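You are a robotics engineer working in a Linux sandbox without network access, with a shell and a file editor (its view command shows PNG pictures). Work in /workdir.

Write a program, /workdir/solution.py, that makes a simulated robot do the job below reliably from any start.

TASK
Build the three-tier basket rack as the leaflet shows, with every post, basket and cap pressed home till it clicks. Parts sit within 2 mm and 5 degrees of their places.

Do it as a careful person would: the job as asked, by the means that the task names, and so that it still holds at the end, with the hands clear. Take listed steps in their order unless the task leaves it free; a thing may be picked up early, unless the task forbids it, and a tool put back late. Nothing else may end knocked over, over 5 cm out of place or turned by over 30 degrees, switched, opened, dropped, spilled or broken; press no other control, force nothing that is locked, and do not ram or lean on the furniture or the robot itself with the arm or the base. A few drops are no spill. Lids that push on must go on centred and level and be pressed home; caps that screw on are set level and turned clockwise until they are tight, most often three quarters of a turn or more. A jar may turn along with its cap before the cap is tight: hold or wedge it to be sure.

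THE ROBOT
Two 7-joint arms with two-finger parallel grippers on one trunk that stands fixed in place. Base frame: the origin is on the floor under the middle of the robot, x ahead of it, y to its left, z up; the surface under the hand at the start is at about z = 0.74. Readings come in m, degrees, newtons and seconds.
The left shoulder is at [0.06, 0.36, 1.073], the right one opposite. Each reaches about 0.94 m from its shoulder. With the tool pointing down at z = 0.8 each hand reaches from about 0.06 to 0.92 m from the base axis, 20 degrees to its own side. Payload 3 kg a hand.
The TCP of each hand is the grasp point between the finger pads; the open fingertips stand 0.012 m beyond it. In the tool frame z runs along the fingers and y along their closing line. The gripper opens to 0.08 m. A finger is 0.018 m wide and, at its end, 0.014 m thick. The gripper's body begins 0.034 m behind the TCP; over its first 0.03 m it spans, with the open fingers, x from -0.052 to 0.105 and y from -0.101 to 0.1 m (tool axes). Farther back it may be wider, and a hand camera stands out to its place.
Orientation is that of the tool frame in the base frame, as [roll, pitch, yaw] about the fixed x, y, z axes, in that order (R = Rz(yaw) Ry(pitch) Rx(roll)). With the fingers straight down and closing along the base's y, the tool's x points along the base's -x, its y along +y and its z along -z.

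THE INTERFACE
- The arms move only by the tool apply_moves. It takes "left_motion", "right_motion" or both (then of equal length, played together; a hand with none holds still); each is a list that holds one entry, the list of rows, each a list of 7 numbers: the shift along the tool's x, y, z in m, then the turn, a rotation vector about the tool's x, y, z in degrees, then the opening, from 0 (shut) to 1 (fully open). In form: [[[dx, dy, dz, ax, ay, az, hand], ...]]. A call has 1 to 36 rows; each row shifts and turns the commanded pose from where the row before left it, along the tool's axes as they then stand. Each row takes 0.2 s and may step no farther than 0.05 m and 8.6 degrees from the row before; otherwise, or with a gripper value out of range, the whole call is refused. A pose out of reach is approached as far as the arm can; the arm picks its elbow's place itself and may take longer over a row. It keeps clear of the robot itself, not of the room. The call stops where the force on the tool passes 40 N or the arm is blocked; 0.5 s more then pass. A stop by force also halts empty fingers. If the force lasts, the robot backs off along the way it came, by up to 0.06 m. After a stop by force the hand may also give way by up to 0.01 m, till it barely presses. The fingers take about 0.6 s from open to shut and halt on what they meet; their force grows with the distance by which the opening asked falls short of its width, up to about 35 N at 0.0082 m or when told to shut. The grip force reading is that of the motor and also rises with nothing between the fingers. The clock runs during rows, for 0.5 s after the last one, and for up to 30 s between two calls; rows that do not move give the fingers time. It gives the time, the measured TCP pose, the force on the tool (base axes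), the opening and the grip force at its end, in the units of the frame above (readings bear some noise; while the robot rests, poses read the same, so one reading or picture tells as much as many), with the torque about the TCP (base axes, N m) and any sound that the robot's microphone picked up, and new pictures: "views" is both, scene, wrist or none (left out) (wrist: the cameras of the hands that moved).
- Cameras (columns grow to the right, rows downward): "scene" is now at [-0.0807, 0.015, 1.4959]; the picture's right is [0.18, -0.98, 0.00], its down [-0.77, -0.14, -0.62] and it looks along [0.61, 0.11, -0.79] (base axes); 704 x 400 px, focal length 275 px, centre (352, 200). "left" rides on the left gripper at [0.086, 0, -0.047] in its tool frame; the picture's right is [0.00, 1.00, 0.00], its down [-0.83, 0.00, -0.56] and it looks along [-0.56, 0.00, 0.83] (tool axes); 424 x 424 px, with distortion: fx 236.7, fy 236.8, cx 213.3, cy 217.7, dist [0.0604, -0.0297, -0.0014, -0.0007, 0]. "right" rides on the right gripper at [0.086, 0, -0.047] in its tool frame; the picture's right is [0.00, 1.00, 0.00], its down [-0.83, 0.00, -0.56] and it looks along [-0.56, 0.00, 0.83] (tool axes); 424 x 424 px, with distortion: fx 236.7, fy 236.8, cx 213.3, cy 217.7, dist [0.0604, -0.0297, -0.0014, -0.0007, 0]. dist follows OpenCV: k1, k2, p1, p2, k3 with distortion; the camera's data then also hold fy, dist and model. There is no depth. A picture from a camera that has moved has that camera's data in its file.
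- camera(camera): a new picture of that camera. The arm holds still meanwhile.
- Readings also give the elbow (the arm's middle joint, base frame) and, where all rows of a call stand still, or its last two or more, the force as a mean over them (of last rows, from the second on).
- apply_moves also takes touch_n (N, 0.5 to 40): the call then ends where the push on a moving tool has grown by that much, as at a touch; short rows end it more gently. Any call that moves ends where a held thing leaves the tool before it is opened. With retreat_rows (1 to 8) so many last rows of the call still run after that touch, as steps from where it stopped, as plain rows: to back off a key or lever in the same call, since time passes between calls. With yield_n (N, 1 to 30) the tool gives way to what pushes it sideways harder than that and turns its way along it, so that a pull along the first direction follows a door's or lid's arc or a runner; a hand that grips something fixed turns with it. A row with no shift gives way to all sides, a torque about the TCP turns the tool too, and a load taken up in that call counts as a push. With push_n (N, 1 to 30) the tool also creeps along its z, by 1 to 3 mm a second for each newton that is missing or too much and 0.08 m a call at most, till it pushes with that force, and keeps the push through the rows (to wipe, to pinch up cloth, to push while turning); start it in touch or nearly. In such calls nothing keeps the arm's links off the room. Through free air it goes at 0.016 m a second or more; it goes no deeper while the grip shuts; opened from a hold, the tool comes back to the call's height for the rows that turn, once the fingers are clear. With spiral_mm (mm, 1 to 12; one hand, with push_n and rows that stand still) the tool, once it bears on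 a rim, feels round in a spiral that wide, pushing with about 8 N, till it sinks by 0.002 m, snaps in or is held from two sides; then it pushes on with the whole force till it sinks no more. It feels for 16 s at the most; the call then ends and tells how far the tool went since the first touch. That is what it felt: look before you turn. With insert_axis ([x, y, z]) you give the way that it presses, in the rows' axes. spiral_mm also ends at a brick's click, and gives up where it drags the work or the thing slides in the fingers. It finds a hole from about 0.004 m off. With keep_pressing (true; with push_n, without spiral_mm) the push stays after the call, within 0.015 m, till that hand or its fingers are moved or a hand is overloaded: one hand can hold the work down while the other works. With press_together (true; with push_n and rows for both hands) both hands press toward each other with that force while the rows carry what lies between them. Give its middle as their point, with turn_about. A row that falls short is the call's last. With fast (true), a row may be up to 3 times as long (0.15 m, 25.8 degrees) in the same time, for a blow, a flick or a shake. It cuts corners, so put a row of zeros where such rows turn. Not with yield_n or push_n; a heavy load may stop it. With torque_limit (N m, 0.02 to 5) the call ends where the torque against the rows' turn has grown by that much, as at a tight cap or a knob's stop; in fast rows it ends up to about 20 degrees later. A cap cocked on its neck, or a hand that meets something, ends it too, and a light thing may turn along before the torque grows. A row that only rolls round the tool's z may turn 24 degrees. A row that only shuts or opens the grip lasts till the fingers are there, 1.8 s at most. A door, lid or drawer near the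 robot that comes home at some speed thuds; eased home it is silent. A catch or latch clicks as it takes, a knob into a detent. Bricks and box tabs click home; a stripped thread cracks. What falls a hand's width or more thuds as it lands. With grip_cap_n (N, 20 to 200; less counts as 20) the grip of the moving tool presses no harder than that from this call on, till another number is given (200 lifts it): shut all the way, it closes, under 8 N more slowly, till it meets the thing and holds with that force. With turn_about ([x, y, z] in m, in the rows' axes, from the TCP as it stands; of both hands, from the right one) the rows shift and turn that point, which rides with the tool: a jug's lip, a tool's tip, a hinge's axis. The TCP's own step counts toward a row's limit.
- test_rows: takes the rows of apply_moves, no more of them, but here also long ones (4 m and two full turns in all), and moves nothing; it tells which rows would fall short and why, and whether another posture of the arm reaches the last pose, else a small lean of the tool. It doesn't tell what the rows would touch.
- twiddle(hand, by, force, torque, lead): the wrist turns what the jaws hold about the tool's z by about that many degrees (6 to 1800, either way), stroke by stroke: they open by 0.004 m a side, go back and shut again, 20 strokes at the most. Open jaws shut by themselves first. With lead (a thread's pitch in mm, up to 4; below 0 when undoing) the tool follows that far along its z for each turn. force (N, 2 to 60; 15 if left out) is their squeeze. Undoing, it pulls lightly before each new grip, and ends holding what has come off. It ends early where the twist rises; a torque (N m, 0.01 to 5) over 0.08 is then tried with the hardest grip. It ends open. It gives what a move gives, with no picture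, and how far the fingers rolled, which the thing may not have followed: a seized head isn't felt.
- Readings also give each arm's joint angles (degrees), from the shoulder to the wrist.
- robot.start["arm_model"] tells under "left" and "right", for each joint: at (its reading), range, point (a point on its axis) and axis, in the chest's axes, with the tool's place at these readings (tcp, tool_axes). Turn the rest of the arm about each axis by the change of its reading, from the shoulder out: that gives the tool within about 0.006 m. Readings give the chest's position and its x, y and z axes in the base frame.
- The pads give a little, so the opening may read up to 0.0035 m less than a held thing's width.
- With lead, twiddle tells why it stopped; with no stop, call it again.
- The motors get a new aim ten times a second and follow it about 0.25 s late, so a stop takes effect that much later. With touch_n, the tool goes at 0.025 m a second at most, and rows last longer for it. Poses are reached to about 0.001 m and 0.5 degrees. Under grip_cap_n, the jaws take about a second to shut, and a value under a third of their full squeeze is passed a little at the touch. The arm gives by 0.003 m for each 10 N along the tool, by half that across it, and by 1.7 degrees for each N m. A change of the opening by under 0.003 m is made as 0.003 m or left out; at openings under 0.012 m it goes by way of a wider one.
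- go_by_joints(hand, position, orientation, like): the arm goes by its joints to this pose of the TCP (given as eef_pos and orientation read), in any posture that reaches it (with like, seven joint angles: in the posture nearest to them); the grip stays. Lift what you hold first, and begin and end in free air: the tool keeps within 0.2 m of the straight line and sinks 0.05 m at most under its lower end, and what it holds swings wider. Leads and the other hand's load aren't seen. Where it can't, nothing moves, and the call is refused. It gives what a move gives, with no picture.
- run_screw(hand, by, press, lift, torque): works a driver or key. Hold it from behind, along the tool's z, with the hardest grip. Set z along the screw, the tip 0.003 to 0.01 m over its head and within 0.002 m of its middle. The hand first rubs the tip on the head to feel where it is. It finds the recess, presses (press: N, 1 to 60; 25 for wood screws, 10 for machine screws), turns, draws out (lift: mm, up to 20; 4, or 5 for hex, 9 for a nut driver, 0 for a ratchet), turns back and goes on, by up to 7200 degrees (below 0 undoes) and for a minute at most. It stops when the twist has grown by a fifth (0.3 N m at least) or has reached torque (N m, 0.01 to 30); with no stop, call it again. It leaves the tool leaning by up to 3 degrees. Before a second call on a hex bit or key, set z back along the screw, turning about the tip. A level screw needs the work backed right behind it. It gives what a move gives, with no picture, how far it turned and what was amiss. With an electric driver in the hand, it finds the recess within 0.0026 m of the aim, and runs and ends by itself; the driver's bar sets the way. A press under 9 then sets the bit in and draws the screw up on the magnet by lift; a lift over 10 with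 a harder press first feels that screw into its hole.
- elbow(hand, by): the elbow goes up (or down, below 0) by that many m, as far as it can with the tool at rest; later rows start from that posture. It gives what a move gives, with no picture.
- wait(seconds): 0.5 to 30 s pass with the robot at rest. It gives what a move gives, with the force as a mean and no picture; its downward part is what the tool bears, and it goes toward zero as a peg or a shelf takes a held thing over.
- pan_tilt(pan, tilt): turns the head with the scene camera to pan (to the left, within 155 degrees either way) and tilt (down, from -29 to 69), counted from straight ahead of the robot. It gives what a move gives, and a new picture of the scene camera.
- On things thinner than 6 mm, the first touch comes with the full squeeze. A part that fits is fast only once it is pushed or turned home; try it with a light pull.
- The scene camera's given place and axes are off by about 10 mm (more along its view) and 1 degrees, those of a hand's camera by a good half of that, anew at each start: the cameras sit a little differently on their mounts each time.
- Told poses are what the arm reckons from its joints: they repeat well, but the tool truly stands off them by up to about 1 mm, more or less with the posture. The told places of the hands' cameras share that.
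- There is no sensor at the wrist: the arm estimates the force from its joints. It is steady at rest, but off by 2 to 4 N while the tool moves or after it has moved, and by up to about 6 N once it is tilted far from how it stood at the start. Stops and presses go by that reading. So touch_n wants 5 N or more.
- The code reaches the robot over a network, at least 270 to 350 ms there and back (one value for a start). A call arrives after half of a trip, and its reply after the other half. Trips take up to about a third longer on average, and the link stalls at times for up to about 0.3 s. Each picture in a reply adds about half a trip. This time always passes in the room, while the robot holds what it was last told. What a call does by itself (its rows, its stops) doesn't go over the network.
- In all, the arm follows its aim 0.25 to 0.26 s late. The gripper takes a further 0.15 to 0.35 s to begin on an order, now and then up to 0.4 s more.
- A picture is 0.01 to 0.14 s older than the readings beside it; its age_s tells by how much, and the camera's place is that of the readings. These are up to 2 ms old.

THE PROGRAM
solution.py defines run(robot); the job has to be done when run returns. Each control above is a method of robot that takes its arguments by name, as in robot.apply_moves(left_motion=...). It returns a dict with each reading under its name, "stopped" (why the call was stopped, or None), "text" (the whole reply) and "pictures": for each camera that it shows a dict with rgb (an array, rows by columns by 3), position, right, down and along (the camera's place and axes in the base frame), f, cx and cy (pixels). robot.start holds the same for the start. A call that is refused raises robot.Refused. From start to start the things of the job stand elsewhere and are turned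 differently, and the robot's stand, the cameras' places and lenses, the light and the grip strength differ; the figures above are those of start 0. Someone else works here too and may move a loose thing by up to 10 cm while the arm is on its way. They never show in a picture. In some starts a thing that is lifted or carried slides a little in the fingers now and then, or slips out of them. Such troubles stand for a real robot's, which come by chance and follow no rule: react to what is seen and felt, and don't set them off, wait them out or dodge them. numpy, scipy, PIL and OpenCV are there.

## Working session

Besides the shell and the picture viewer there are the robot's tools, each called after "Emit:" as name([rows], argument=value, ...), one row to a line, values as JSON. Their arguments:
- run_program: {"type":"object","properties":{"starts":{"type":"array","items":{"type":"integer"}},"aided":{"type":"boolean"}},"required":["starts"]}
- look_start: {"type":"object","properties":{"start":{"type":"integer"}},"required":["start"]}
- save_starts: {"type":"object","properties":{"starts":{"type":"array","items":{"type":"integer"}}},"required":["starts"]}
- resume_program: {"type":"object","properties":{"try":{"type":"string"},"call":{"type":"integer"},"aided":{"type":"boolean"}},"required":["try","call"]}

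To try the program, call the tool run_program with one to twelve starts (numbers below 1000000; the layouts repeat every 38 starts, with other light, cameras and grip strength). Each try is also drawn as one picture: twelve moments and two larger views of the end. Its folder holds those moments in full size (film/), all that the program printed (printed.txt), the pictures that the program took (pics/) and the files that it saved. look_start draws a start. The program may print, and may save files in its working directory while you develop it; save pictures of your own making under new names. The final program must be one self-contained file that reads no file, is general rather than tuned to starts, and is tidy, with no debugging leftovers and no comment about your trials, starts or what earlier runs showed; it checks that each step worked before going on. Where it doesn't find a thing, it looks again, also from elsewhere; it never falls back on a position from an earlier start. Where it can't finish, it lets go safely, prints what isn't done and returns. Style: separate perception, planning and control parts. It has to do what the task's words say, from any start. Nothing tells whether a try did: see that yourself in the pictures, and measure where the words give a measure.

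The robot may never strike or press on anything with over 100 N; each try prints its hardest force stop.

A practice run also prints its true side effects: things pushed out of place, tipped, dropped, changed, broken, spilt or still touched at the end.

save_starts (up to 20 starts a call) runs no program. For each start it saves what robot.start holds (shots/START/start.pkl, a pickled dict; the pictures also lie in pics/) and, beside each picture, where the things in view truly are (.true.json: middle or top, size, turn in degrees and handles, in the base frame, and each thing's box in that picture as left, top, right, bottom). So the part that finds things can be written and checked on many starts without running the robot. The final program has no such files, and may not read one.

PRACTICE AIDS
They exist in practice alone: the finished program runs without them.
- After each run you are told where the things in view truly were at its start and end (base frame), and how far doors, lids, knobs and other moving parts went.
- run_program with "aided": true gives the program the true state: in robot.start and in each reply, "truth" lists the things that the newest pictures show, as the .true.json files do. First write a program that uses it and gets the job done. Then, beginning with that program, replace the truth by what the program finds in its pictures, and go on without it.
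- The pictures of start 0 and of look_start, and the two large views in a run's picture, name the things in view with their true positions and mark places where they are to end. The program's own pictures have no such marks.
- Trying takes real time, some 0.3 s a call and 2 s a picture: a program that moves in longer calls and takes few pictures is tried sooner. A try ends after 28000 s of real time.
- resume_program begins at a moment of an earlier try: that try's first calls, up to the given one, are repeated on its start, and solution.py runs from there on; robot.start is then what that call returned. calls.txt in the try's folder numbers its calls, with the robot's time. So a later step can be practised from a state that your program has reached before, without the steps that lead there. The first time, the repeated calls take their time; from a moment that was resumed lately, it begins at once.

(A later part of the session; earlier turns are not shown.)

```bash
cd /workdir/dev; cat src/40_job.py
```

```text
# ======================================================================================
# Control: the job
# ======================================================================================

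TOUCH = 6                       # newtons
RIM_DOUBT = 0.0018              # a tip this near to the height of a socket's rim rests on it
MOST_STEPS, MOST_TROUBLES = 110, 14
MOST_TROUBLES = 5  #DBG


class Builder:
    """Does the leaflet's steps in turn, and picks up from where things are after a trouble."""

    def __init__(self, robot):
        self.world = World()
        self.arms = {name: Arm(robot, name) for name in SIDES}
        self.first_views = [View(robot.start['pictures'][name], arm) for name, arm in self.arms.items()
                            if name in robot.start['pictures']]
        self.calibrated = set()
        self.surveys = 0
        self.surveyed = False

    def build(self):
        troubles = 0
        for _ in range(MOST_STEPS):
            if not self.world.next_kind() or troubles >= MOST_TROUBLES:
                break
            try:
                self.next_step()
            except Trouble as trouble:
                print(f'Trying again: {trouble}.')
                log('TROUBLE')  #DBG
                troubles += 1
                self.surveyed = self.surveyed and not isinstance(trouble, Missing)
                self.get_clear()

    def next_step(self):
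        dump('state', [], world=plain(self.world), surveyed=self.surveyed, arms={n: (a.mount, plain(a.load), a.held_gap, a.aim, a.opening) for n, a in self.arms.items()})  #DBG
        kind = self.world.next_kind()
        arm = next((arm for arm in self.arms.values() if arm.load), None)
        if arm:
            self.fit(arm) if arm.load.kind == kind and self.surveyed else self.put_aside(arm)
        elif not self.surveyed:
            self.survey()
        elif self.world.unpressed:
            self.press_basket()
        else:
            self.fetch(kind)

    # ---- Getting about ------------------------------------------------------------------

    def travel(self, arm, goal, pivot=(0, 0, 0)):
        for other in self.arms.values():
            if other is not arm:
                self.park(other)
        self.go(arm, goal, pivot)

    def go(self, arm, goal, pivot=(0, 0, 0)):
        arm.move(*plan_route(self.world, arm.name, arm.aim, goal, arm.opening, arm.load, pivot), pivot=pivot)

    def park(self, arm):
        place = parking_pose(self.world, arm.name)
        if difference(arm.aim, place)[0] > 0.02:
            self.go(arm, place)
            arm.untwist()

    def get_clear(self):
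        """Raises the hands off whatever they were at."""
        for arm in self.arms.values():
            with contextlib.suppress(Trouble):
                height = min(0.08, self.world.table + 0.36 - arm.aim[2, 3])
                if height > 0.01:
                    arm.move(within_reach(arm.name, shifted(arm.aim, height * UP)), step=0.02)

    def view_from(self, arm, pose, opening=0.06):
        if not arm.load:
            arm.opening = opening
        self.travel(arm, within_reach(arm.name, pose))
        return arm.look()

    # ---- Looking ------------------------------------------------------------------------

    def survey(self):
        """Looks over the whole table from above; at first, also calibrates the cameras."""
        world, views, self.first_views = self.world, self.first_views, []
        self.surveys += 1
        if not world.boards:
            views += [self.view_from(arm, opening_view(world, arm.name, self.surveys), FULL_GAP)
                      for arm in self.arms.values()]
        area = work_area(world, views)
        if area is None:
            raise Missing('the baskets were not found')
        for arm in self.arms.values():
            views += [self.view_from(arm, pose, FULL_GAP) for pose in survey_views(world, arm.name, area, self.surveys)]
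            if arm.name not in self.calibrated:
                self.calibrate(arm, rough_basket(views, 'blue', world.table))
        for view in views:
            view.update()
        read_table(views, world)
        log('survey', {k: len(world.parts(k)) for k in POINTS}, 'table', round(world.table, 4), 'edge', world.front_edge)  #DBG
        dump('survey', views, world=plain(world))  #DBG
        if not world.boards:
            raise Missing('the boards with the parts were not found')
        self.surveyed = True

    def calibrate(self, arm, guess):
        """Finds how the hand camera really sits, from views of the blue basket's floor."""
        if guess is None:
            raise Missing('the blue basket was not found')
        sightings = []
        for pose in calibration_views(arm.name, guess):
            arm.opening = FULL_GAP
            arm.move(pose) if sightings else self.travel(arm, pose)
            sighting = search_basket(arm.look(), 'blue', guess)
            if sighting:
                sightings.append(sighting)
                guess = level_frame((*sighting.pose[:2, 3], guess[2, 3]), yaw_of(sighting.pose))
        if len(sightings) < 4:
            raise Missing('the blue basket was not seen well enough')
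        mount, pose, miss = solve_mount(sightings, self.world.table + FOOT_HEIGHT, 0.003 if self.calibrated else 0.01)
        log('calibrated', arm.name, len(sightings), round(miss, 2), mount.round(4), fmt(pose))  #DBG
        if miss > 1.5:
            raise Missing('the blue basket moved while it was looked at')
        share = 0.5 if self.calibrated else 1.0
        self.world.table += share * (pose[2, 3] - FOOT_HEIGHT - self.world.table)
        arm.mount = mount
        self.calibrated.add(arm.name)

    def locate(self, part, views):
        """Renews a loose part's pose from views taken close to it."""
        pose = sight_loose(self.world, part, views)
        dump('locate', views, part=plain(part), result=pose)  #DBG
        log('   locate', part.kind, fmt(part.pose), '->', pose is not None and fmt(pose))  #DBG
        if pose is None:
            self.world.doubted.append(part)
            raise Missing(f'the {name_of(part.kind)} is not where it was')
        part.pose, part.inspected = pose, True

    def inspect(self, part):
        """Looks at a part from where its pose shows best."""
        plan = plan_inspection(self.world, part)
        if plan is None:
            self.world.doubted.append(part)
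            raise Missing(f'the {name_of(part.kind)} cannot be looked at')
        name, poses = plan
        self.locate(part, [self.view_from(self.arms[name], pose) for pose in poses])

    def locate_rack(self, view, as_seen=False):
        """Renews the rack's pose. False if it has moved, or the hand had to go and look for it."""
        world, arm = self.world, view.arm
        before, pose = world.rack, sight_rack(world, view)
        dump('rack', [view], before=before, tiers=self.world.tiers, result=pose)  #DBG
        seen_at_once = pose is not None
        for overview in rack_overviews(world, arm.aim):
            if pose is None:
                log('   rack not seen')  #DBG
                view = self.view_from(arm, overview)
                pose = sight_rack(world, view.past(arm.load))
        if pose is None:
            raise Trouble('the rack was not seen')
        world.rack = pose if as_seen else at_known_height(view, pose, world.floor_height())
        log('   rack', fmt(pose))  #DBG
        distance, angle = difference(before, world.rack)
        return seen_at_once and distance < 0.015 and angle < 8

    def locate_load(self, arm, view):
        pose = sight_load(view, arm.load)
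        dump('load', [view], part=plain(arm.load), result=pose)  #DBG
        if pose is None:
            log('   load not seen')  #DBG
        else:
            arm.load.pose = pose

    # ---- Picking up and putting down ----------------------------------------------------

    def fetch(self, kind):
        """Gets the next part into a hand, or first moves a cap that is in the rack's way."""
        world = self.world
        if kind == 'blue':
            world.site = plan_rack_place(world)
            log('site', fmt(world.site), 'caps in the way', len(caps_in_the_way(world)))  #DBG
        for cap in caps_in_the_way(world) if world.tiers < 3 else ():
            if not cap.inspected:
                return self.inspect(cap)
            if plan_grasp(world, cap):
                return self.put_aside(self.pick_up(cap)[0])
        part = choose_part(world, kind)
        if part is None:
            world.doubted.clear()
            raise Missing(f'no {name_of(kind)} was found')
        arm, purpose = self.pick_up(part)
        if purpose != 'fit':
            self.put_aside(arm)

    def pick_up(self, part):
        """Takes a part. Returns the arm that holds it, and whether it is held ready to fit."""
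        world = self.world
        log('pick', part.kind, fmt(part.pose))  #DBG
        if needs_inspection(part):
            self.inspect(part)
        for _ in range(4):
            planned = plan_grasp(world, part)
            if planned is None:
                world.doubted.append(part)
                raise Missing(f'the {name_of(part.kind)} cannot be grasped')
            arm = self.arms[planned.arm]
            log('   grasp', planned.arm, planned.purpose, round(planned.cost, 2), tool_angles(planned.tool).round(), round(reach_margin(planned.arm, planned.tool), 3))  #DBG
            self.locate(part, [self.view_from(arm, planned.tool @ frame((0, 0, -HOVER)), planned.opening)])
            grasp = follow_grasp(world, part, planned)
            if grasp and self.reach_for(arm, part, grasp):
                break
        else:
            raise Missing(f'the {name_of(part.kind)} does not stay in place')
        if not arm.grip(part, grasp.width):
            arm.set_opening(grasp.opening)
            raise Missing(f'the fingers missed the {name_of(part.kind)}')
        world.loose.remove(part)
        if part.kind in SPIGOTS:
            arm.load.pose = between_the_pads(arm.load)
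        arm.rise(0.025, step=0.01)
        if grasp.purpose == 'hand over':
            arm = self.hand_over(arm)
        return arm, grasp.purpose

    def reach_for(self, arm, part, grasp):
        """Puts the open fingers round a part. False, with the hand drawn back, if that failed."""
        before = part.pose
        arm.move(grasp.tool @ frame((0, 0, -0.036)))
        if arm.feel(grasp.tool, 8, step=0.004):
            log('   touched at', fmt(inverse(grasp.tool) @ arm.pose))  #DBG
        arrived = difference(arm.pose, grasp.tool)[0] < 0.004
        if arrived and part.kind in COLOURS:
            self.locate(part, [arm.look()])
            distance, angle = difference(before, part.pose)
            arrived = distance < 0.006 and angle < 4
        if not arrived:
            arm.move(grasp.tool @ frame((0, 0, -HOVER)))
        return arrived

    def hand_over(self, giver):
        """Turns a part round by passing it to the other hand."""
        taker = next(arm for arm in self.arms.values() if arm is not giver)
        kind = giver.load.kind
        log('hand over')  #DBG
        offer, take = plan_hand_over(self.world, giver.name, giver.load)
        self.travel(giver, offer)
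        self.locate_load(giver, giver.look())
        offer, take = plan_hand_over(self.world, giver.name, giver.load)
        giver.move(offer)
        taker.opening = 0.04
        self.go(taker, take @ frame((0, 0, -0.12)))
        taker.move(take @ frame((0, 0, -0.035)))
        taker.look()  #DBG
        taker.feel(take, 8, step=0.004)
        held = taker.grip(Part(kind, giver.pose @ giver.load.pose), WIDTHS[kind])
        if held:
            taker.load.pose = between_the_pads(taker.load)
            giver.release()
        else:
            taker.set_opening(0.04)
        for arm in (giver, taker) if held else (taker,):
            arm.move(arm.aim @ frame((0, 0, -0.12)))
        if not held:
            raise Trouble(f'the other hand missed the {name_of(kind)}')
        return taker

    def put_aside(self, arm):
        """Stands the held part on a clear spot; a basket or divider goes back where it was."""
        if arm.load.kind in SPIGOTS:
            self.locate_load(arm, arm.look())
        tool = plan_setting_down(self.world, arm.name, arm.load) if arm.load.kind in SPIGOTS else arm.taken_at
        if tool is None:
            raise Trouble(f'there is no room to put the {name_of(arm.load.kind)} down')
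        log('put aside', arm.name, fmt(tool @ arm.load.pose), tool_angles(tool).round())  #DBG
        self.world.loose.append(self.set_down(arm, tool))

    def set_down(self, arm, tool):
        """Lowers the load till it stands, allowing for a slide in the fingers, and lets go."""
        self.travel(arm, shifted(tool, 0.022 * UP))
        arm.push_down(0.028, TOUCH, step=0.002)
        log('   down at', fmt(inverse(tool) @ arm.pose))  #DBG
        if arm.pose[2, 3] > tool[2, 3] + 0.016 and tool is not arm.taken_at:
            raise Missing(f'something lies where the {name_of(arm.load.kind)} was to stand')
        part = arm.release()
        part.pose = shifted(part.pose, (tool[2, 3] - arm.pose[2, 3]) * UP)
        arm.move(arm.aim @ frame((0, 0, -0.04)), step=0.02)
        return part

    # ---- Fitting ------------------------------------------------------------------------

    def fit(self, arm):
        kind = arm.load.kind
        log('fit', kind, arm.name)  #DBG
        if kind == 'blue':
            self.lay_base(arm)
        elif kind in COLOURS:
            self.stack_basket(arm)
        elif kind == 'divider':
            self.slot_divider(arm)
        else:
            self.plug_in(arm)

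    def lay_base(self, arm):
        world = self.world
        self.locate_load(arm, arm.look())
        basket = self.set_down(arm, basket_placing(arm.name, arm.load.pose, world.site)[0])
        world.add_tier(basket.pose)
        arm.rise(0.04)
        self.locate_rack(arm.look())

    def hover_over(self, arm, place, height):
        """Brings the held part over its place, and measures both in one picture."""
        for _ in range(3):
            cost, home = plan_fitting(self.world, arm.name, arm.load.kind, arm.load.pose, place)
            if not np.isfinite(cost):
                break
            view = self.view_from(arm, shifted(home, height * UP))
            self.locate_load(arm, view)
            if self.locate_rack(view.past(arm.load)):
                return refit(self.world, arm.load, place, home)
        raise Trouble(f'the place of the {name_of(arm.load.kind)} is out of reach')

    def plug_in(self, arm):
        """Puts the held post or cap into a socket and presses it home."""
        world, kind = self.world, arm.load.kind
        cost, socket = best_place(world, arm.name, kind, arm.load.pose)
        if not np.isfinite(cost):
            return self.put_aside(arm)
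        misses = []
        for _ in range(4):
            home = self.hover_over(arm, socket, 0.04 if kind == 'post' else 0.085)
            over_rim = self.feel_for_socket(arm, home, misses)
            if -0.013 < over_rim < -RIM_DOUBT and arm.press_till_click(0.02, (20, 30)):
                arm.release()
                world.filled.append(socket)
                return arm.rise(0.04)
            if over_rim > -0.005:
                arm.load.pose = shifted(arm.load.pose, over_rim * UP)       # it hangs deeper than was thought
            arm.rise(0.02)
        self.put_aside(arm)
        raise Trouble(f'the {kind} does not go into its socket')

    def feel_for_socket(self, arm, home, misses):
        """Tries spot after spot while the tip meets the rim. Gives its last height over the rim.

        The tool poses at which it met the rim are added to `misses`.
        """
        def tip_from_home(tool):
            return ((tool - home) @ arm.load.pose)[:3, 3]

        rim = ON_THE_RIM[arm.load.kind]
        for start in (0.006, *[0.003] * 6):
            offset = likeliest_offset([tip_from_home(tool)[:2] for tool in misses])
            arm.approach(shifted(home, offset + (rim + start) * UP))
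            arm.feel(at_height(arm.aim, home[2, 3] - 0.004), TOUCH, step=0.002)
            log('   poke', fmt(inverse(home @ arm.load.pose) @ arm.pose @ arm.load.pose), arm.force)  #DBG
            over_rim = tip_from_home(arm.pose)[2] - rim
            if abs(over_rim) > RIM_DOUBT:
                break
            misses.append(arm.pose)
        return over_rim

    def stack_basket(self, arm):
        """Sets the held basket onto the four posts."""
        for _ in range(4):
            home = self.hover_with_basket(arm)
            if self.feel_for_posts(arm, home):
                self.world.add_tier(arm.release().pose)
                self.world.unpressed = True
                return arm.move(arm.aim @ frame((0, 0, -0.05)), step=0.02)
            arm.move(at_height(arm.aim, home[2, 3] + PEEK_HEIGHT))
        raise Trouble(f'the {name_of(arm.load.kind)} does not go onto the posts')

    def hover_with_basket(self, arm):
        """Measures the held basket and the one below in one picture; gives the tool's pose at home."""
        world = self.world
        for _ in range(3):
            home, _ = basket_placing(arm.name, arm.load.pose, world.next_tier())
            view = self.view_from(arm, peeking_pose(home, arm.load))
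            self.locate_load(arm, view)
            log('   held', fmt(arm.load.pose))  #DBG
            if self.locate_rack(view.past(arm.load), as_seen=True):
                home, _ = basket_placing(arm.name, arm.load.pose, world.next_tier())
                arm.move(shifted(home, PEEK_HEIGHT * UP))
                return home
        raise Trouble('the rack does not stay in place')

    def feel_for_posts(self, arm, home):
        """Lowers the held basket, and rubs it round if it sits on the posts. True once they are in."""
        arm.approach(shifted(home, 0.0145 * UP))
        for radius in (0.0018, 0.0028, None):
            arm.feel(at_height(arm.aim, home[2, 3] - 0.004), TOUCH, step=0.002)
            log('   poke', fmt(inverse(home @ arm.load.pose) @ arm.pose @ arm.load.pose), arm.force)  #DBG
            if arm.pose[2, 3] < home[2, 3] + 0.0065:
                return True
            if radius:
                arm.circle(radius)
        return False

    def press_basket(self):
        """Presses the top basket home in the middle of its floor, with shut fingers."""
        world = self.world
        nearest_first = sorted(SIDES, key=lambda name: abs(self.arms[name].aim[1, 3]))
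        name, tool = plan_pressing(world, nearest_first)
        arm = self.arms[name]
        if not self.locate_rack(self.view_from(arm, shifted(tool, 0.11 * UP), 0.0)):
            return
        arm.move(shifted(plan_pressing(world, [name])[1], 0.016 * UP))
        clicked = arm.press_till_click(0.045, (24, 32))
        arm.rise(0.1, step=0.04)
        world.unpressed = False
        if not clicked:
            world.give_up_tier()
            raise Trouble(f'the {name_of(COLOURS[world.tiers])} did not click')

    def slot_divider(self, arm):
        """Slides the held divider down its slots, trying it a little to either end if it sticks."""
        world = self.world
        cost, slot = best_place(world, arm.name, 'divider', arm.load.pose)
        if not np.isfinite(cost):
            return self.put_aside(arm)
        for along in (0, 0.002, -0.002, 0, 0.004, -0.004):
            home = self.hover_over(arm, slot, 0.075) @ frame((along, 0, 0))
            arm.approach(shifted(home, 0.046 * UP))
            if not arm.feel(at_height(arm.aim, home[2, 3] + 0.031), TOUCH, step=0.002):
                arm.rock_down(home[2, 3] + 0.009, TOUCH)
                arm.feel(at_height(arm.aim, home[2, 3] - 0.004), TOUCH)
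            log('   poke', fmt(inverse(home @ arm.load.pose) @ arm.pose @ arm.load.pose), arm.force)  #DBG
            if arm.pose[2, 3] < home[2, 3] + 0.014 and self.between_ribs(arm, slot) and self.seat_divider(arm, slot):
                world.slotted.append(slot)
                return arm.rise(0.06)
            arm.rise(0.006, step=0.002)
            arm.wait(5)                                 # a divider that is wedged works itself loose
            arm.move(at_height(arm.aim, home[2, 3] + 0.06), step=0.004)
        raise Trouble('the divider does not go into its slots')

    def between_ribs(self, arm, slot):
        """Whether a picture shows both ends of the held divider in their slots."""
        view = arm.look()
        self.locate_load(arm, view)
        rack = sight_rack(self.world, view.past(arm.load), CLOSE_FAITH)
        if rack is not None:
            self.world.rack = at_known_height(view, rack, self.world.floor_height())
        log('   in slot', fmt(inverse(self.world.seat('divider', slot)) @ arm.pose @ arm.load.pose))  #DBG
        return off_slot(self.world, slot, arm.pose @ arm.load.pose) < 0.0022

    def seat_divider(self, arm, slot):
        """Lets go of the divider and presses on its tab. Takes it again if the tab stands too high."""
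        seat = self.world.seat('divider', slot)
        tool = at_height(arm.aim, seat[2, 3] + DIVIDER_GRIP)
        divider = arm.release()
        arm.move(shifted(tool, 0.042 * UP), step=0.02)
        arm.set_opening(0.0)
        arm.move(arm.aim @ frame((0, 0.006, 0)))
        arm.push_down(0.026, 10)
        excess = arm.pose[2, 3] - FINGERTIP - DIVIDER_HEIGHT - seat[2, 3]
        log('   tab', round(excess * 1e3, 1))  #DBG
        if abs(excess) < 0.002:
            return True
        if excess < 0:
            arm.rise(0.06)
            raise Missing('the divider is not in its slots')
        arm.rise(0.01)
        arm.set_opening(0.022)
        arm.move(at_height(tool, arm.aim[2, 3]))
        arm.feel(shifted(tool, excess * UP), 8, step=0.004)
        if not arm.grip(Part('divider', at_height(divider.pose, seat[2, 3] + excess)), WIDTHS['divider']):
            arm.set_opening(0.022)
            raise Missing('the fingers missed the divider')
        return False

    def finish(self):
        """Lets go of anything that is still held, and takes the hands away."""
        for arm in self.arms.values():
            with contextlib.suppress(Trouble):
                if arm.load:
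                    self.put_aside(arm)
            with contextlib.suppress(Trouble):
                if arm.load:
                    arm.push_down(arm.aim[2, 3] - self.world.table - FINGERTIP, TOUCH, step=0.005)
                    arm.release()
                    arm.rise(0.1)
            with contextlib.suppress(Trouble):
                self.park(arm)


def run(robot):
    builder = Builder(robot)
    global BUILDER; BUILDER = builder  #DBG
    try:
        builder.build()
    except robot.Refused as refusal:
        print(f'The robot refused a call: {refusal}')
    builder.finish()
    left_to_do = builder.world.left_to_do()
    print('Not done: ' + ', '.join(left_to_do) + '.' if left_to_do else 'The rack is built.')
```

```bash
cd /workdir/dev; cat src/12_parts.py src/13_survey.py
```

```text
# ======================================================================================
# Perception: posts, caps and dividers from close by
# ======================================================================================

def outline(view, kind, pose, lowest=-1.0):
    """Visible points of a part's silhouette in its own frame, and their normals in the picture.

    Points below the height `lowest` on the part are left out, as a holder may hide them.
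    """
    hulls = []
    for body in BODIES[kind]:
        pixels = view.project(transform(pose, body))
        order = cv2.convexHull(pixels.astype(np.float32), returnPoints=False).ravel()
        sides = np.roll(pixels[order], -1, 0) - pixels[order]
        hulls.append((body[order], pixels[order], sides, unit(sides[:, ::-1] * [1, -1] + 1e-9)))
    anchors, normals = [], []
    for number, (corners, pixels, sides, outward) in enumerate(hulls):
        along = np.r_[0, np.cumsum(np.linalg.norm(sides, axis=1))]
        places = np.interp(np.linspace(0, along[-1], int(np.clip(along[-1] / 2, 8, 150)), endpoint=False),
                           along, np.arange(len(along)))
        side, part = places.astype(int), (places % 1)[:, None]
        points = corners[side] * (1 - part) + np.roll(corners, -1, 0)[side] * part
        beside = view.project(transform(pose, points)) + 1.5 * outward[side]
        _, others, _, walls = hulls[1 - number]
        free = ((beside[:, None] - others) * walls).sum(2).max(1) > 0
        free &= (points[:, 2] >= lowest) & (sample_pixels(view.clear, beside) > 0.99)
        anchors.append(points[free])
        normals.append(outward[side][free])
    return np.vstack(anchors), np.vstack(normals)


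def contrast(views, kind, pose, shifts=((0, 0, 0),), lowest=-1.0):
    """How much greyer the silhouette is inside than outside, for each shift of the part."""
    scores = []
    for view in views:
        anchors, normals = outline(view, kind, pose, lowest)
        if len(anchors) > 10:
            pixels = view.project(transform(pose, anchors) + np.asarray(shifts)[:, None])
            depths = (0.8, 1.6) if kind == 'divider' else (1.5, 3.0)
            scores.append(np.mean([sample_pixels(view.grey, pixels - depth * normals)
                                   - sample_pixels(view.grey, pixels + (depth + 0.5) * normals)
                                   for depth in depths], axis=(0, 2)))
    return np.mean(scores, 0) if scores else np.zeros(len(shifts))


def best_shift(views, kind, pose, reach, step, lowest=-1.0):
    """The level shift of the pose that suits the pictures best, as (contrast, pose)."""
    shifts = plane_grid((-reach, -reach), (reach, reach), step).reshape(-1, 3)
    scores = contrast(views, kind, pose, shifts, lowest)
    return scores.max(), shifted(pose, shifts[scores.argmax()])


def change_across(view, pixels, step):
    """How much the colour differs between a step before and a step beyond each pixel."""
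    return np.linalg.norm(sample_pixels(view.colour, pixels + step) - sample_pixels(view.colour, pixels - step), axis=-1)


def end_of_grey(view, pixels, normals):
    """How surely grey ends at these pixels: the sign of a part that rests on wood."""
    return np.maximum(sample_pixels(view.grey, pixels - 2 * normals) - sample_pixels(view.grey, pixels + 2 * normals), 0)


def end_of_smooth(view, pixels, normals):
    """How surely a smooth area ends at these pixels: the sign of a part against any background."""
    inside = change_across(view, pixels - 3.2 * normals, 0.7 * normals)
    return ramp(change_across(view, pixels, normals) - 1.5 * inside, 0, 0.12)


def nearest_edges(view, pixels, normals, reach, sign):
    """Along each normal, the pixel of the sharpest edge that shows the sign, and how sure it is."""
    steps = np.arange(-reach, reach + 0.1, 0.5)
    lines = pixels[:, None] + steps[:, None] * normals[:, None]
    shown = sign(view, lines, normals[:, None])
    strength = (change_across(view, lines, 0.5 * normals[:, None]) * shown).astype(float) ** 4 + 1e-20
    peak = strength.argmax(1)
    strength *= np.abs(np.arange(len(steps)) - peak[:, None]) <= 3
    offsets = strength @ steps / strength.sum(1)
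    return pixels + offsets[:, None] * normals, ramp(shown[np.arange(len(peak)), peak], 0.1, 0.5)


def fit_outline(views, kind, prior, doubts, start=None, hinge=None, lowest=-1.0, reaches=(4, 3, 2),
                sign=end_of_grey):
    """Draws a part's silhouette onto the edges in the pictures.

    `doubts` are the prior's standard deviations: three shifts, and three turns in degrees, in the
    frame `hinge` (the part's middle if left out). Returns the pose and the share of it that fits.
    """
    hinge = prior @ frame(MIDDLES[kind]) if hinge is None else hinge
    scale = np.r_[doubts[:3], np.radians(doubts[3:])]

    def place(values):
        return hinge @ frame(*np.split(values[:6] * scale, 2)) @ inverse(hinge) @ prior

    offset = inverse(hinge) @ (prior if start is None else start) @ inverse(prior) @ hinge
    values = np.r_[np.r_[offset[:3, 3], Rotation.from_matrix(offset[:3, :3]).as_rotvec()] / scale, 0]
    for reach in reaches:
        pose, matches = place(values), []
        for view in views:
            anchors, normals = outline(view, kind, pose, lowest)
            if len(anchors) > 10:
                edges, sure = nearest_edges(view, view.project(transform(pose, anchors)), normals, reach, sign)
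                matches.append((view, anchors, normals, edges, sure))
        if not matches:
            return pose, 0.0

        def misses(values):
            return np.concatenate([((view.project(transform(place(values), anchors)) - edges)
                                    * normals).sum(1) + 0.5 * values[6]
                                   for view, anchors, normals, edges, _ in matches])

        sure = np.concatenate([match[4] for match in matches])
        miss = misses(values)
        slopes = np.column_stack([misses(values + 0.01 * step) - miss for step in np.eye(7)]) / 0.01
        change = np.zeros(7)
        for _ in range(6):
            weighted = slopes.T * (0.7 * sure / (1 + ((miss + slopes @ change) / (0.25 * reach)) ** 2))
            change = -np.linalg.solve(weighted @ slopes + np.eye(7), weighted @ miss + values)
        values = values + change
    return place(values), float(np.mean((np.abs(misses(values)) < 1.0) * (sure > 0.3)))


def sight_post(views, guess):
    """The exact pose of a post that stands near the guess, or None."""
    score, pose = best_shift(views, 'post', guess, 0.016, 0.001, lowest=0.025)
    pose, share = fit_outline(views, 'post', pose, (0.003, 0.003, 0.0003, 0.7, 0.7, 0.01), lowest=0.025)
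    return pose if score > 0.25 and share > 0.55 else None


def sight_divider(views, guess):
    """The exact pose of a divider that stands near the guess, or None."""
    _, pose = max((best_shift(views, 'divider', guess @ frame(rotvec=np.radians(turn) * UP),
                              0.012, 0.0015, lowest=0.018) for turn in range(-6, 7, 3)),
                  key=lambda item: item[0])
    pose, share = fit_outline(views, 'divider', pose, (0.003, 0.003, 0.0005, 2, 0.5, 3), lowest=0.018)
    return pose if share > 0.45 else None


def resting_axes():
    """The directions that the axis of a cap at rest can have."""
    tilts, turns = np.radians([69, 90, 134]), np.radians(np.arange(0, 360, 20))
    return [UP, -UP] + [np.array([np.sin(t) * np.cos(a), np.sin(t) * np.sin(a), np.cos(t)])
                        for t in tilts for a in turns]


def centred(kind, middle, axis):
    return axis_frame(middle, axis) @ frame(-MIDDLES[kind])


def sight_cap(views, spot, surfaces):
    """The pose of a cap that rests on one of the surfaces near the spot, or None."""
    choices = []
    for surface in surfaces:
        upright = frame(np.r_[spot[:2], surface])
        middle = transform(best_shift(views, 'cap', upright, 0.018, 0.0015)[1], MIDDLES['cap'])
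        for kind, axis in [('cap in ring', UP)] + [('cap', axis) for axis in resting_axes()]:
            choices.append((*best_shift(views, kind, centred(kind, middle, axis), 0.004, 0.001), kind))
    fits = []
    for _, pose, kind in sorted(choices, key=lambda choice: -choice[0])[:6]:
        turn = 1.5 if abs(pose[2, 2]) > 0.99 else 5
        pose, share = fit_outline(views, kind, pose, (0.001, 0.001, 0.001, turn, turn, 0.01), reaches=(3, 2))
        fits.append((share + contrast(views, kind, pose)[0], pose))
    quality, pose = max(fits, key=lambda fit: fit[0])
    log('   cap fits', [(round(q, 2), round(tilt_of(p)), round(p[2, 3], 4)) for q, p in fits])  #DBG
    return pose if quality > 0.9 else None


def follow(view, kind, pose):
    """The pose of a resting part after a small shift, or None if it is no longer there."""
    _, start = best_shift([view], kind, pose, 0.006, 0.001)
    pose, share = fit_outline([view], kind, start, (0.001, 0.001, 0.0004, 1, 1, 0.01), reaches=(3, 2))
    log('   follow', round(share, 2), fmt(pose))  #DBG
    return pose if share > 0.4 else None


def move_grid(**reaches):
    """All moves (three shifts, three turns in degrees) within (reach, step) on the named axes."""
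    ranges = [reaches.get(axis, (0, 1)) for axis in ('x', 'y', 'z', 'roll', 'pitch', 'yaw')]
    return np.array(list(itertools.product(*(np.arange(-reach, reach + step / 2, step) for reach, step in ranges))))


def best_move(view, kind, pose, hinge, moves, doubts):
    """Of small moves in the frame `hinge`, the pose with the clearest outline."""
    anchors, normals = outline(view, kind, pose)
    if len(anchors) < 10:
        return pose
    turns = Rotation.from_rotvec(moves[:, 3:], degrees=True).as_matrix()
    points = transform(inverse(hinge) @ pose, anchors) @ turns.transpose(0, 2, 1) + moves[:, None, :3]
    pixels = view.project(transform(hinge, points))
    telling = (pixels * normals).sum(2).std(0) + 1e-6
    clearness = end_of_smooth(view, pixels, normals) @ telling / telling.sum()
    best = moves[np.argmax(clearness - 0.015 * np.log1p(((moves / doubts) ** 2).sum(1)))]
    return hinge @ frame(best[:3], np.radians(best[3:])) @ inverse(hinge) @ pose


def follow_divider(view, pose):
    """The pose of a divider that is seen edge on, after a small shift across it, or None."""
    doubts = np.array([0.0001, 0.001, 0.0001, 0.3, 0.05, 1])
    start = best_move(view, 'divider', pose, pose @ frame(MIDDLES['divider']),
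                      move_grid(y=(0.006, 0.0005), yaw=(3, 0.5)), doubts)
    pose, share = fit_outline([view], 'divider', start, doubts, lowest=0.018, reaches=(2, 2), sign=end_of_smooth)
    log('   follow', round(share, 2), fmt(pose))  #DBG
    return pose if share > 0.5 else None


def post_slide(view, held):
    """How far a post that hangs in the fingers has slid down, by the dark bore in its top."""
    shifts = move_grid(y=(0.004, 0.0005), z=(0.013, 0.0005))[:, :3] + 0.007 * UP
    bore = transform(held, rings([(0.0072, POST_LENGTH + 0.0007)], 32))
    pixels = view.project(transform(view.tool, bore + shifts[:, None]))
    outward = unit(pixels - pixels.mean(1, keepdims=True))
    light = np.log(view.light + 10)
    edge = sample_pixels(light, pixels + 1.2 * outward) - sample_pixels(light, pixels - 2 * outward)
    scores = np.clip(edge, -0.3, 0.3).mean(1)
    return shifts[scores.argmax(), 2] if scores.max() > 0.17 else 0.0


def cap_slide(view, held, hinge):
    """How far a cap has slid toward the fingertips, by its outline."""
    moves = move_grid(x=(0.003, 0.001), y=(0.004, 0.0005), z=(0.006, 0.001)) + [0, 0, 0.004, 0, 0, 0]
    pose = best_move(view, 'cap', view.tool @ held, hinge, moves, np.array([0.0005, 0.002, 0.002, 1, 1, 1]))
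    return (inverse(view.tool) @ pose - held)[2, 3]


def sight_held(view, kind, held):
    """A post's, cap's or divider's pose in the tool frame, starting from the expected one, or None.

    One picture hardly shows how deep the part hangs, so that is kept unless it has clearly slid.
    """
    hinge = view.tool @ frame((0, 0, 0.003))
    if kind == 'divider':
        doubts = np.array([0.0001, 0.0012, 0.0001, 0.5, 0.05, 0.4])
        searches = [move_grid(y=(0.003, 0.0004), roll=(1.5, 0.3)), move_grid(y=(0.001, 0.00025), yaw=(1.5, 0.3))]
    else:
        slide = cap_slide(view, held, hinge) if kind == 'cap' else post_slide(view, held) * (held[2, 2] < -0.9)
        log('   slide', round(slide * 1e3, 1))  #DBG
        held = shifted(held, slide * UP) if slide > 0.0027 else held
        doubts = np.array([0.001, 0.0012, 0.0001, 0.5, 0.8, 0.01])
        across = move_grid(y=(0.0048, 0.0004), roll=(1.5, 0.3))
        searches = [across, move_grid(x=(0.005, 0.0005), pitch=(10, 0.5)), across]
    expected = pose = view.tool @ held
    for moves in searches:
        pose = best_move(view, kind, pose, hinge, moves, doubts)
    prior = pose if difference(expected, pose)[0] > 0.004 else expected
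    pose, share = fit_outline([view], kind, prior, doubts, pose, hinge, reaches=(2, 2, 1.5), sign=end_of_smooth)
    log('   held', round(share, 2), fmt(held), '->', fmt(inverse(view.tool) @ pose))  #DBG
    return inverse(view.tool) @ pose if share > 0.4 else None


# ======================================================================================
# Perception: the whole table
# ======================================================================================

MAP_LOW, MAP_HIGH, MAP_STEP = np.array([0.15, -0.78]), np.array([1.11, 0.84]), 0.003


def agreement(views, images, z, masks=None):
    """A map, at height z, of what the views' images agree on, and of how well it is seen."""
    grid = plane_grid(MAP_LOW, MAP_HIGH, MAP_STEP, z)
    values, weights = [], []
    for view, image, mask in zip(views, images, masks or [view.clear for view in views]):
        pixels = view.project(grid)
        steepness = unit(view.position - grid)[..., 2]
        weights.append((sample_pixels(mask, pixels) > 0.99) * ramp(steepness, 0.45, 0.85))
        values.append(sample_pixels(image, pixels))
    values, weights = np.array(values), np.array(weights)
    total = weights.sum(0) + 1e-6
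    mean = (values * weights).sum(0) / total
    spread = np.sqrt(((values - mean) ** 2 * weights).sum(0) / total)
    return (mean - 0.5 * spread).astype(np.float32), total.astype(np.float32)


def map_point(cell, z):
    return np.r_[MAP_LOW + np.asarray(cell) * MAP_STEP, z]


def map_values(image, points):
    cells = (np.asarray(points)[..., :2] - MAP_LOW) / MAP_STEP
    return sample_pixels(image.astype(np.float32), cells[..., ::-1])


def moved(image, shift):
    """A map moved by a shift in metres."""
    matrix = np.array([[1, 0, shift[1] / MAP_STEP], [0, 1, shift[0] / MAP_STEP]])
    return cv2.warpAffine(image.astype(np.float32), matrix, image.shape[::-1])


def narrow_features(view, image):
    """What is left of a grey mask without broad areas and without the fringe of blue things."""
    cold = cv2.dilate((blur(view.warmth, 0.8) < -0.11).astype(np.uint8), np.ones((5, 5)))
    broad = cv2.morphologyEx(np.maximum(blur(view.grey, 1.0), cold), cv2.MORPH_OPEN,
                             cv2.getStructuringElement(cv2.MORPH_ELLIPSE, (27, 27)))
    return blur(np.maximum(image - cv2.dilate(broad, np.ones((3, 3))), 0) * (1 - cold), 1.2)


def find_lines(score, length, threshold):
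    """Straight bars of a map that stand out from what is beside them: (score, cell, yaw)."""
    yaws, responses = np.arange(0, 180, 4), []
    ridge = blur(score, 0.7) - blur(score, 6)
    for yaw in np.radians(yaws):
        along = np.array([moved(ridge, (step * np.cos(yaw), step * np.sin(yaw)))
                          for step in np.linspace(-length / 2, length / 2, 9)])
        responses.append(along.mean(0) - 0.5 * along.std(0))
    best, turn = np.max(responses, 0), np.argmax(responses, 0)
    return [(best[tuple(cell)], cell, yaws[turn[tuple(cell)]])
            for cell in peaks(best, int(length / MAP_STEP), threshold)]


class Survey:
    """What pictures from high above show on the table."""

    def __init__(self, views, table):
        self.views, self.table = views, table
        self.masks = [view.clear for view in views]
        self.wood, _ = agreement(views, [view.wood for view in views], table)
        self.on_table = blur((self.wood > 0.4).astype(np.float32), 0.015 / MAP_STEP) > 0.3
        self.grey = [narrow_features(view, view.grey) for view in views]
        self.pale = [narrow_features(view, view.pale) for view in views]

    def layer(self, images, z):
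        score, seen = agreement(self.views, images, z, self.masks)
        return score * ramp(seen, 0.3, 1.5) * self.on_table

    def masks_without(self, parts):
        bodies = [body for part in parts for body in part.bodies()]
        return [mask * (1 - cv2.dilate(view.silhouette(*bodies), np.ones((5, 5))))
                for view, mask in zip(self.views, self.masks)]

    def set_aside(self, parts):
        """Leaves known parts out of the searches that follow."""
        self.masks = self.masks_without(parts)

    def post_map(self):
        base = self.table + BOARD_HEIGHT
        layers = [self.layer(self.grey, base + height) for height in (0.025, 0.045, 0.065, 0.084)]
        above = self.layer(self.grey, base + 0.125)
        return (np.mean(layers, 0) + np.min(layers, 0)) / 2 - 0.5 * np.maximum(above, 0)

    def boards(self):
        """The two boards, each known by its row of posts and the divider in front of it."""
        posts = blur(self.post_map(), 1.0)
        plates = blur(self.layer(self.grey, self.table + BOARD_HEIGHT + 0.03), 1.0)
        marks = [(posts, point) for point in BOARD_POSTS] + \
                [(plates * 0.3, (0, y, 0)) for y in np.linspace(-0.045, 0.045, 5)]
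        yaws = np.arange(-30, 31, 1.5)
        scores = np.array([sum(moved(image, -transform(level_frame((0, 0, 0), yaw), point))
                               for image, point in marks) for yaw in yaws])
        return [level_frame(map_point(cell, self.table + BOARD_HEIGHT), yaws[scores[:, cell[0], cell[1]].argmax()])
                for cell in peaks(scores.max(0), int(0.6 / MAP_STEP), 1.2)[:2]]

    def standing_posts(self):
        score = self.post_map()
        fits = [best_shift(self.views, 'post', frame(map_point(cell, self.table + BOARD_HEIGHT)), 0.004, 0.002, 0.025)
                for cell in peaks(score, 17, 0.25)]
        log('   posts', [round(float(fit[0]), 2) for fit in fits])  #DBG
        return [pose for quality, pose in fits if quality > 0.38]

    def standing_dividers(self):
        score = self.layer(self.pale, self.table + BOARD_HEIGHT + DIVIDER_SHOULDER - 0.005)
        return [level_frame(map_point(cell, self.table), yaw) for _, cell, yaw in find_lines(score, 0.1, 0.1)]

    def small_things(self):
        height = self.table + 0.018
        score = blur(self.layer(self.pale, height), 1.0)
        score -= blur(score, 7)
        log('   small', [round(float(score[tuple(cell)]), 2) for cell in peaks(score, 11, 0.2)])  #DBG
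        return [map_point(cell, height) for cell in peaks(score, 11, 0.3)]

    def front_edge(self, y):
        """The x at which the table begins, around this y."""
        column = int((y - MAP_LOW[1]) / MAP_STEP)
        woody = np.median(self.wood[:, max(column - 50, 0):column + 50], axis=1) > 0.6
        return MAP_LOW[0] + MAP_STEP * np.argmax(ndimage.binary_opening(woody, np.ones(8)))

    def scenery(self, nearest_x, baskets):
        """Points that fill the broad white and blue things at the back: the leaflet and the like."""
        points = [np.zeros((0, 3))]
        for images, height in (([view.pale for view in self.views], 0.3),
                               ([view.coloured('blue').astype(np.float32) for view in self.views], 0.11)):
            score, _ = agreement(self.views, images, self.table, self.masks_without(baskets))
            solid = ndimage.binary_opening(blur(score, 2) > 0.5, np.ones((9, 9)))
            border = np.argwhere(solid & ~ndimage.binary_erosion(solid))[::4] * MAP_STEP + MAP_LOW
            points += [np.column_stack([border, np.full(len(border), z)])[border[:, 0] > nearest_x]
                       for z in self.table + np.arange(height, 0, -0.025)]
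        return np.vstack(points)


def rough_basket(views, colour, table):
    found = [item for view in views for item in basket_outlines(view, colour, table + FOOT_HEIGHT)]
    return max(found, key=lambda item: item[0])[1] if found else None


def read_table(views, world):
    """Renews all that the world knows about the things beside the rack."""
    survey = Survey(views, world.table)
    baskets = [Part(colour, rough_basket(views, colour, world.table)) for colour in COLOURS[world.tiers:]]
    loose = [basket for basket in baskets if basket.pose is not None]
    survey.set_aside(world.rack_parts())
    if not world.boards:
        world.boards = survey.boards()
        if len(world.boards) < 2:
            world.boards = []
            return
        world.front_edge = survey.front_edge(world.middle[1])
        world.scenery = survey.scenery(world.middle[0] + 0.25, loose)
        world.bare = survey.wood > 0.5

    def among_the_parts(point):
        nearest_scenery = np.linalg.norm(world.scenery[:, :2] - point[:2], axis=1).min(initial=1.0)
        return nearest_scenery > 0.03 and point[0] < world.back_edge

    def standing(kind, poses):
        parts = [Part(kind, at_height(pose, world.ground(pose[:3, 3]))) for pose in poses]
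        doubted = np.array([part.middle for part in world.doubted if part.kind == kind]).reshape(-1, 3)
        return [part for part in parts if among_the_parts(part.middle)
                and np.linalg.norm(doubted - part.middle, axis=1).min(initial=1.0) > 0.015]

    loose += standing('post', survey.standing_posts())
    loose += standing('divider', survey.standing_dividers())[:2 - len(world.slotted)]
    survey.set_aside(loose)
    world.loose = loose + standing('cap', map(frame, survey.small_things()))


def sight_loose(world, part, views):
    """The exact pose of a loose part from views close to it, or None."""
    view = views[-1]
    if part.kind in COLOURS:
        close = view.tool[2, 3] < part.pose[2, 3] + 0.06
        sighting = search_basket(view, part.kind, part.pose, faith=CLOSE_FAITH * close)
        return sighting and sighting.pose
    if part.kind == 'post':
        return sight_post(views, part.pose)
    if part.kind == 'divider':
        return follow_divider(view, part.pose) if part.inspected else sight_divider(views, part.pose)
    if part.inspected:
        return follow(view, 'cap', part.pose)
    return sight_cap(views, part.middle, {float(world.ground(part.middle, margin)) for margin in (0.02, -0.02)})


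def sight_rack(world, view, faith=8):
    """The pose of the rack's top basket as the view shows it, or None."""
    guess = at_height(world.rack, world.floor_height())
    sighting = search_basket(view, COLOURS[world.tiers - 1], guess, True, faith)
    return sighting.pose if sighting and abs(sighting.pose[2, 3] - guess[2, 3]) < 0.01 else None


def at_known_height(view, pose, z):
    """A pose that was seen in the view, moved along the view's axis, where it is least sure."""
    along = view.camera[:3, 2]
    return shifted(pose, along * (z - pose[2, 3]) / along[2])


def sight_load(view, load):
    """The pose of a held part in the tool frame, or None."""
    if load.kind in COLOURS:
        sighting = sight_basket(view, load.kind, view.tool @ load.pose, faith=CLOSE_FAITH)
        return sighting and inverse(view.tool) @ sighting.pose
    return sight_held(view, load.kind, load.pose)
```

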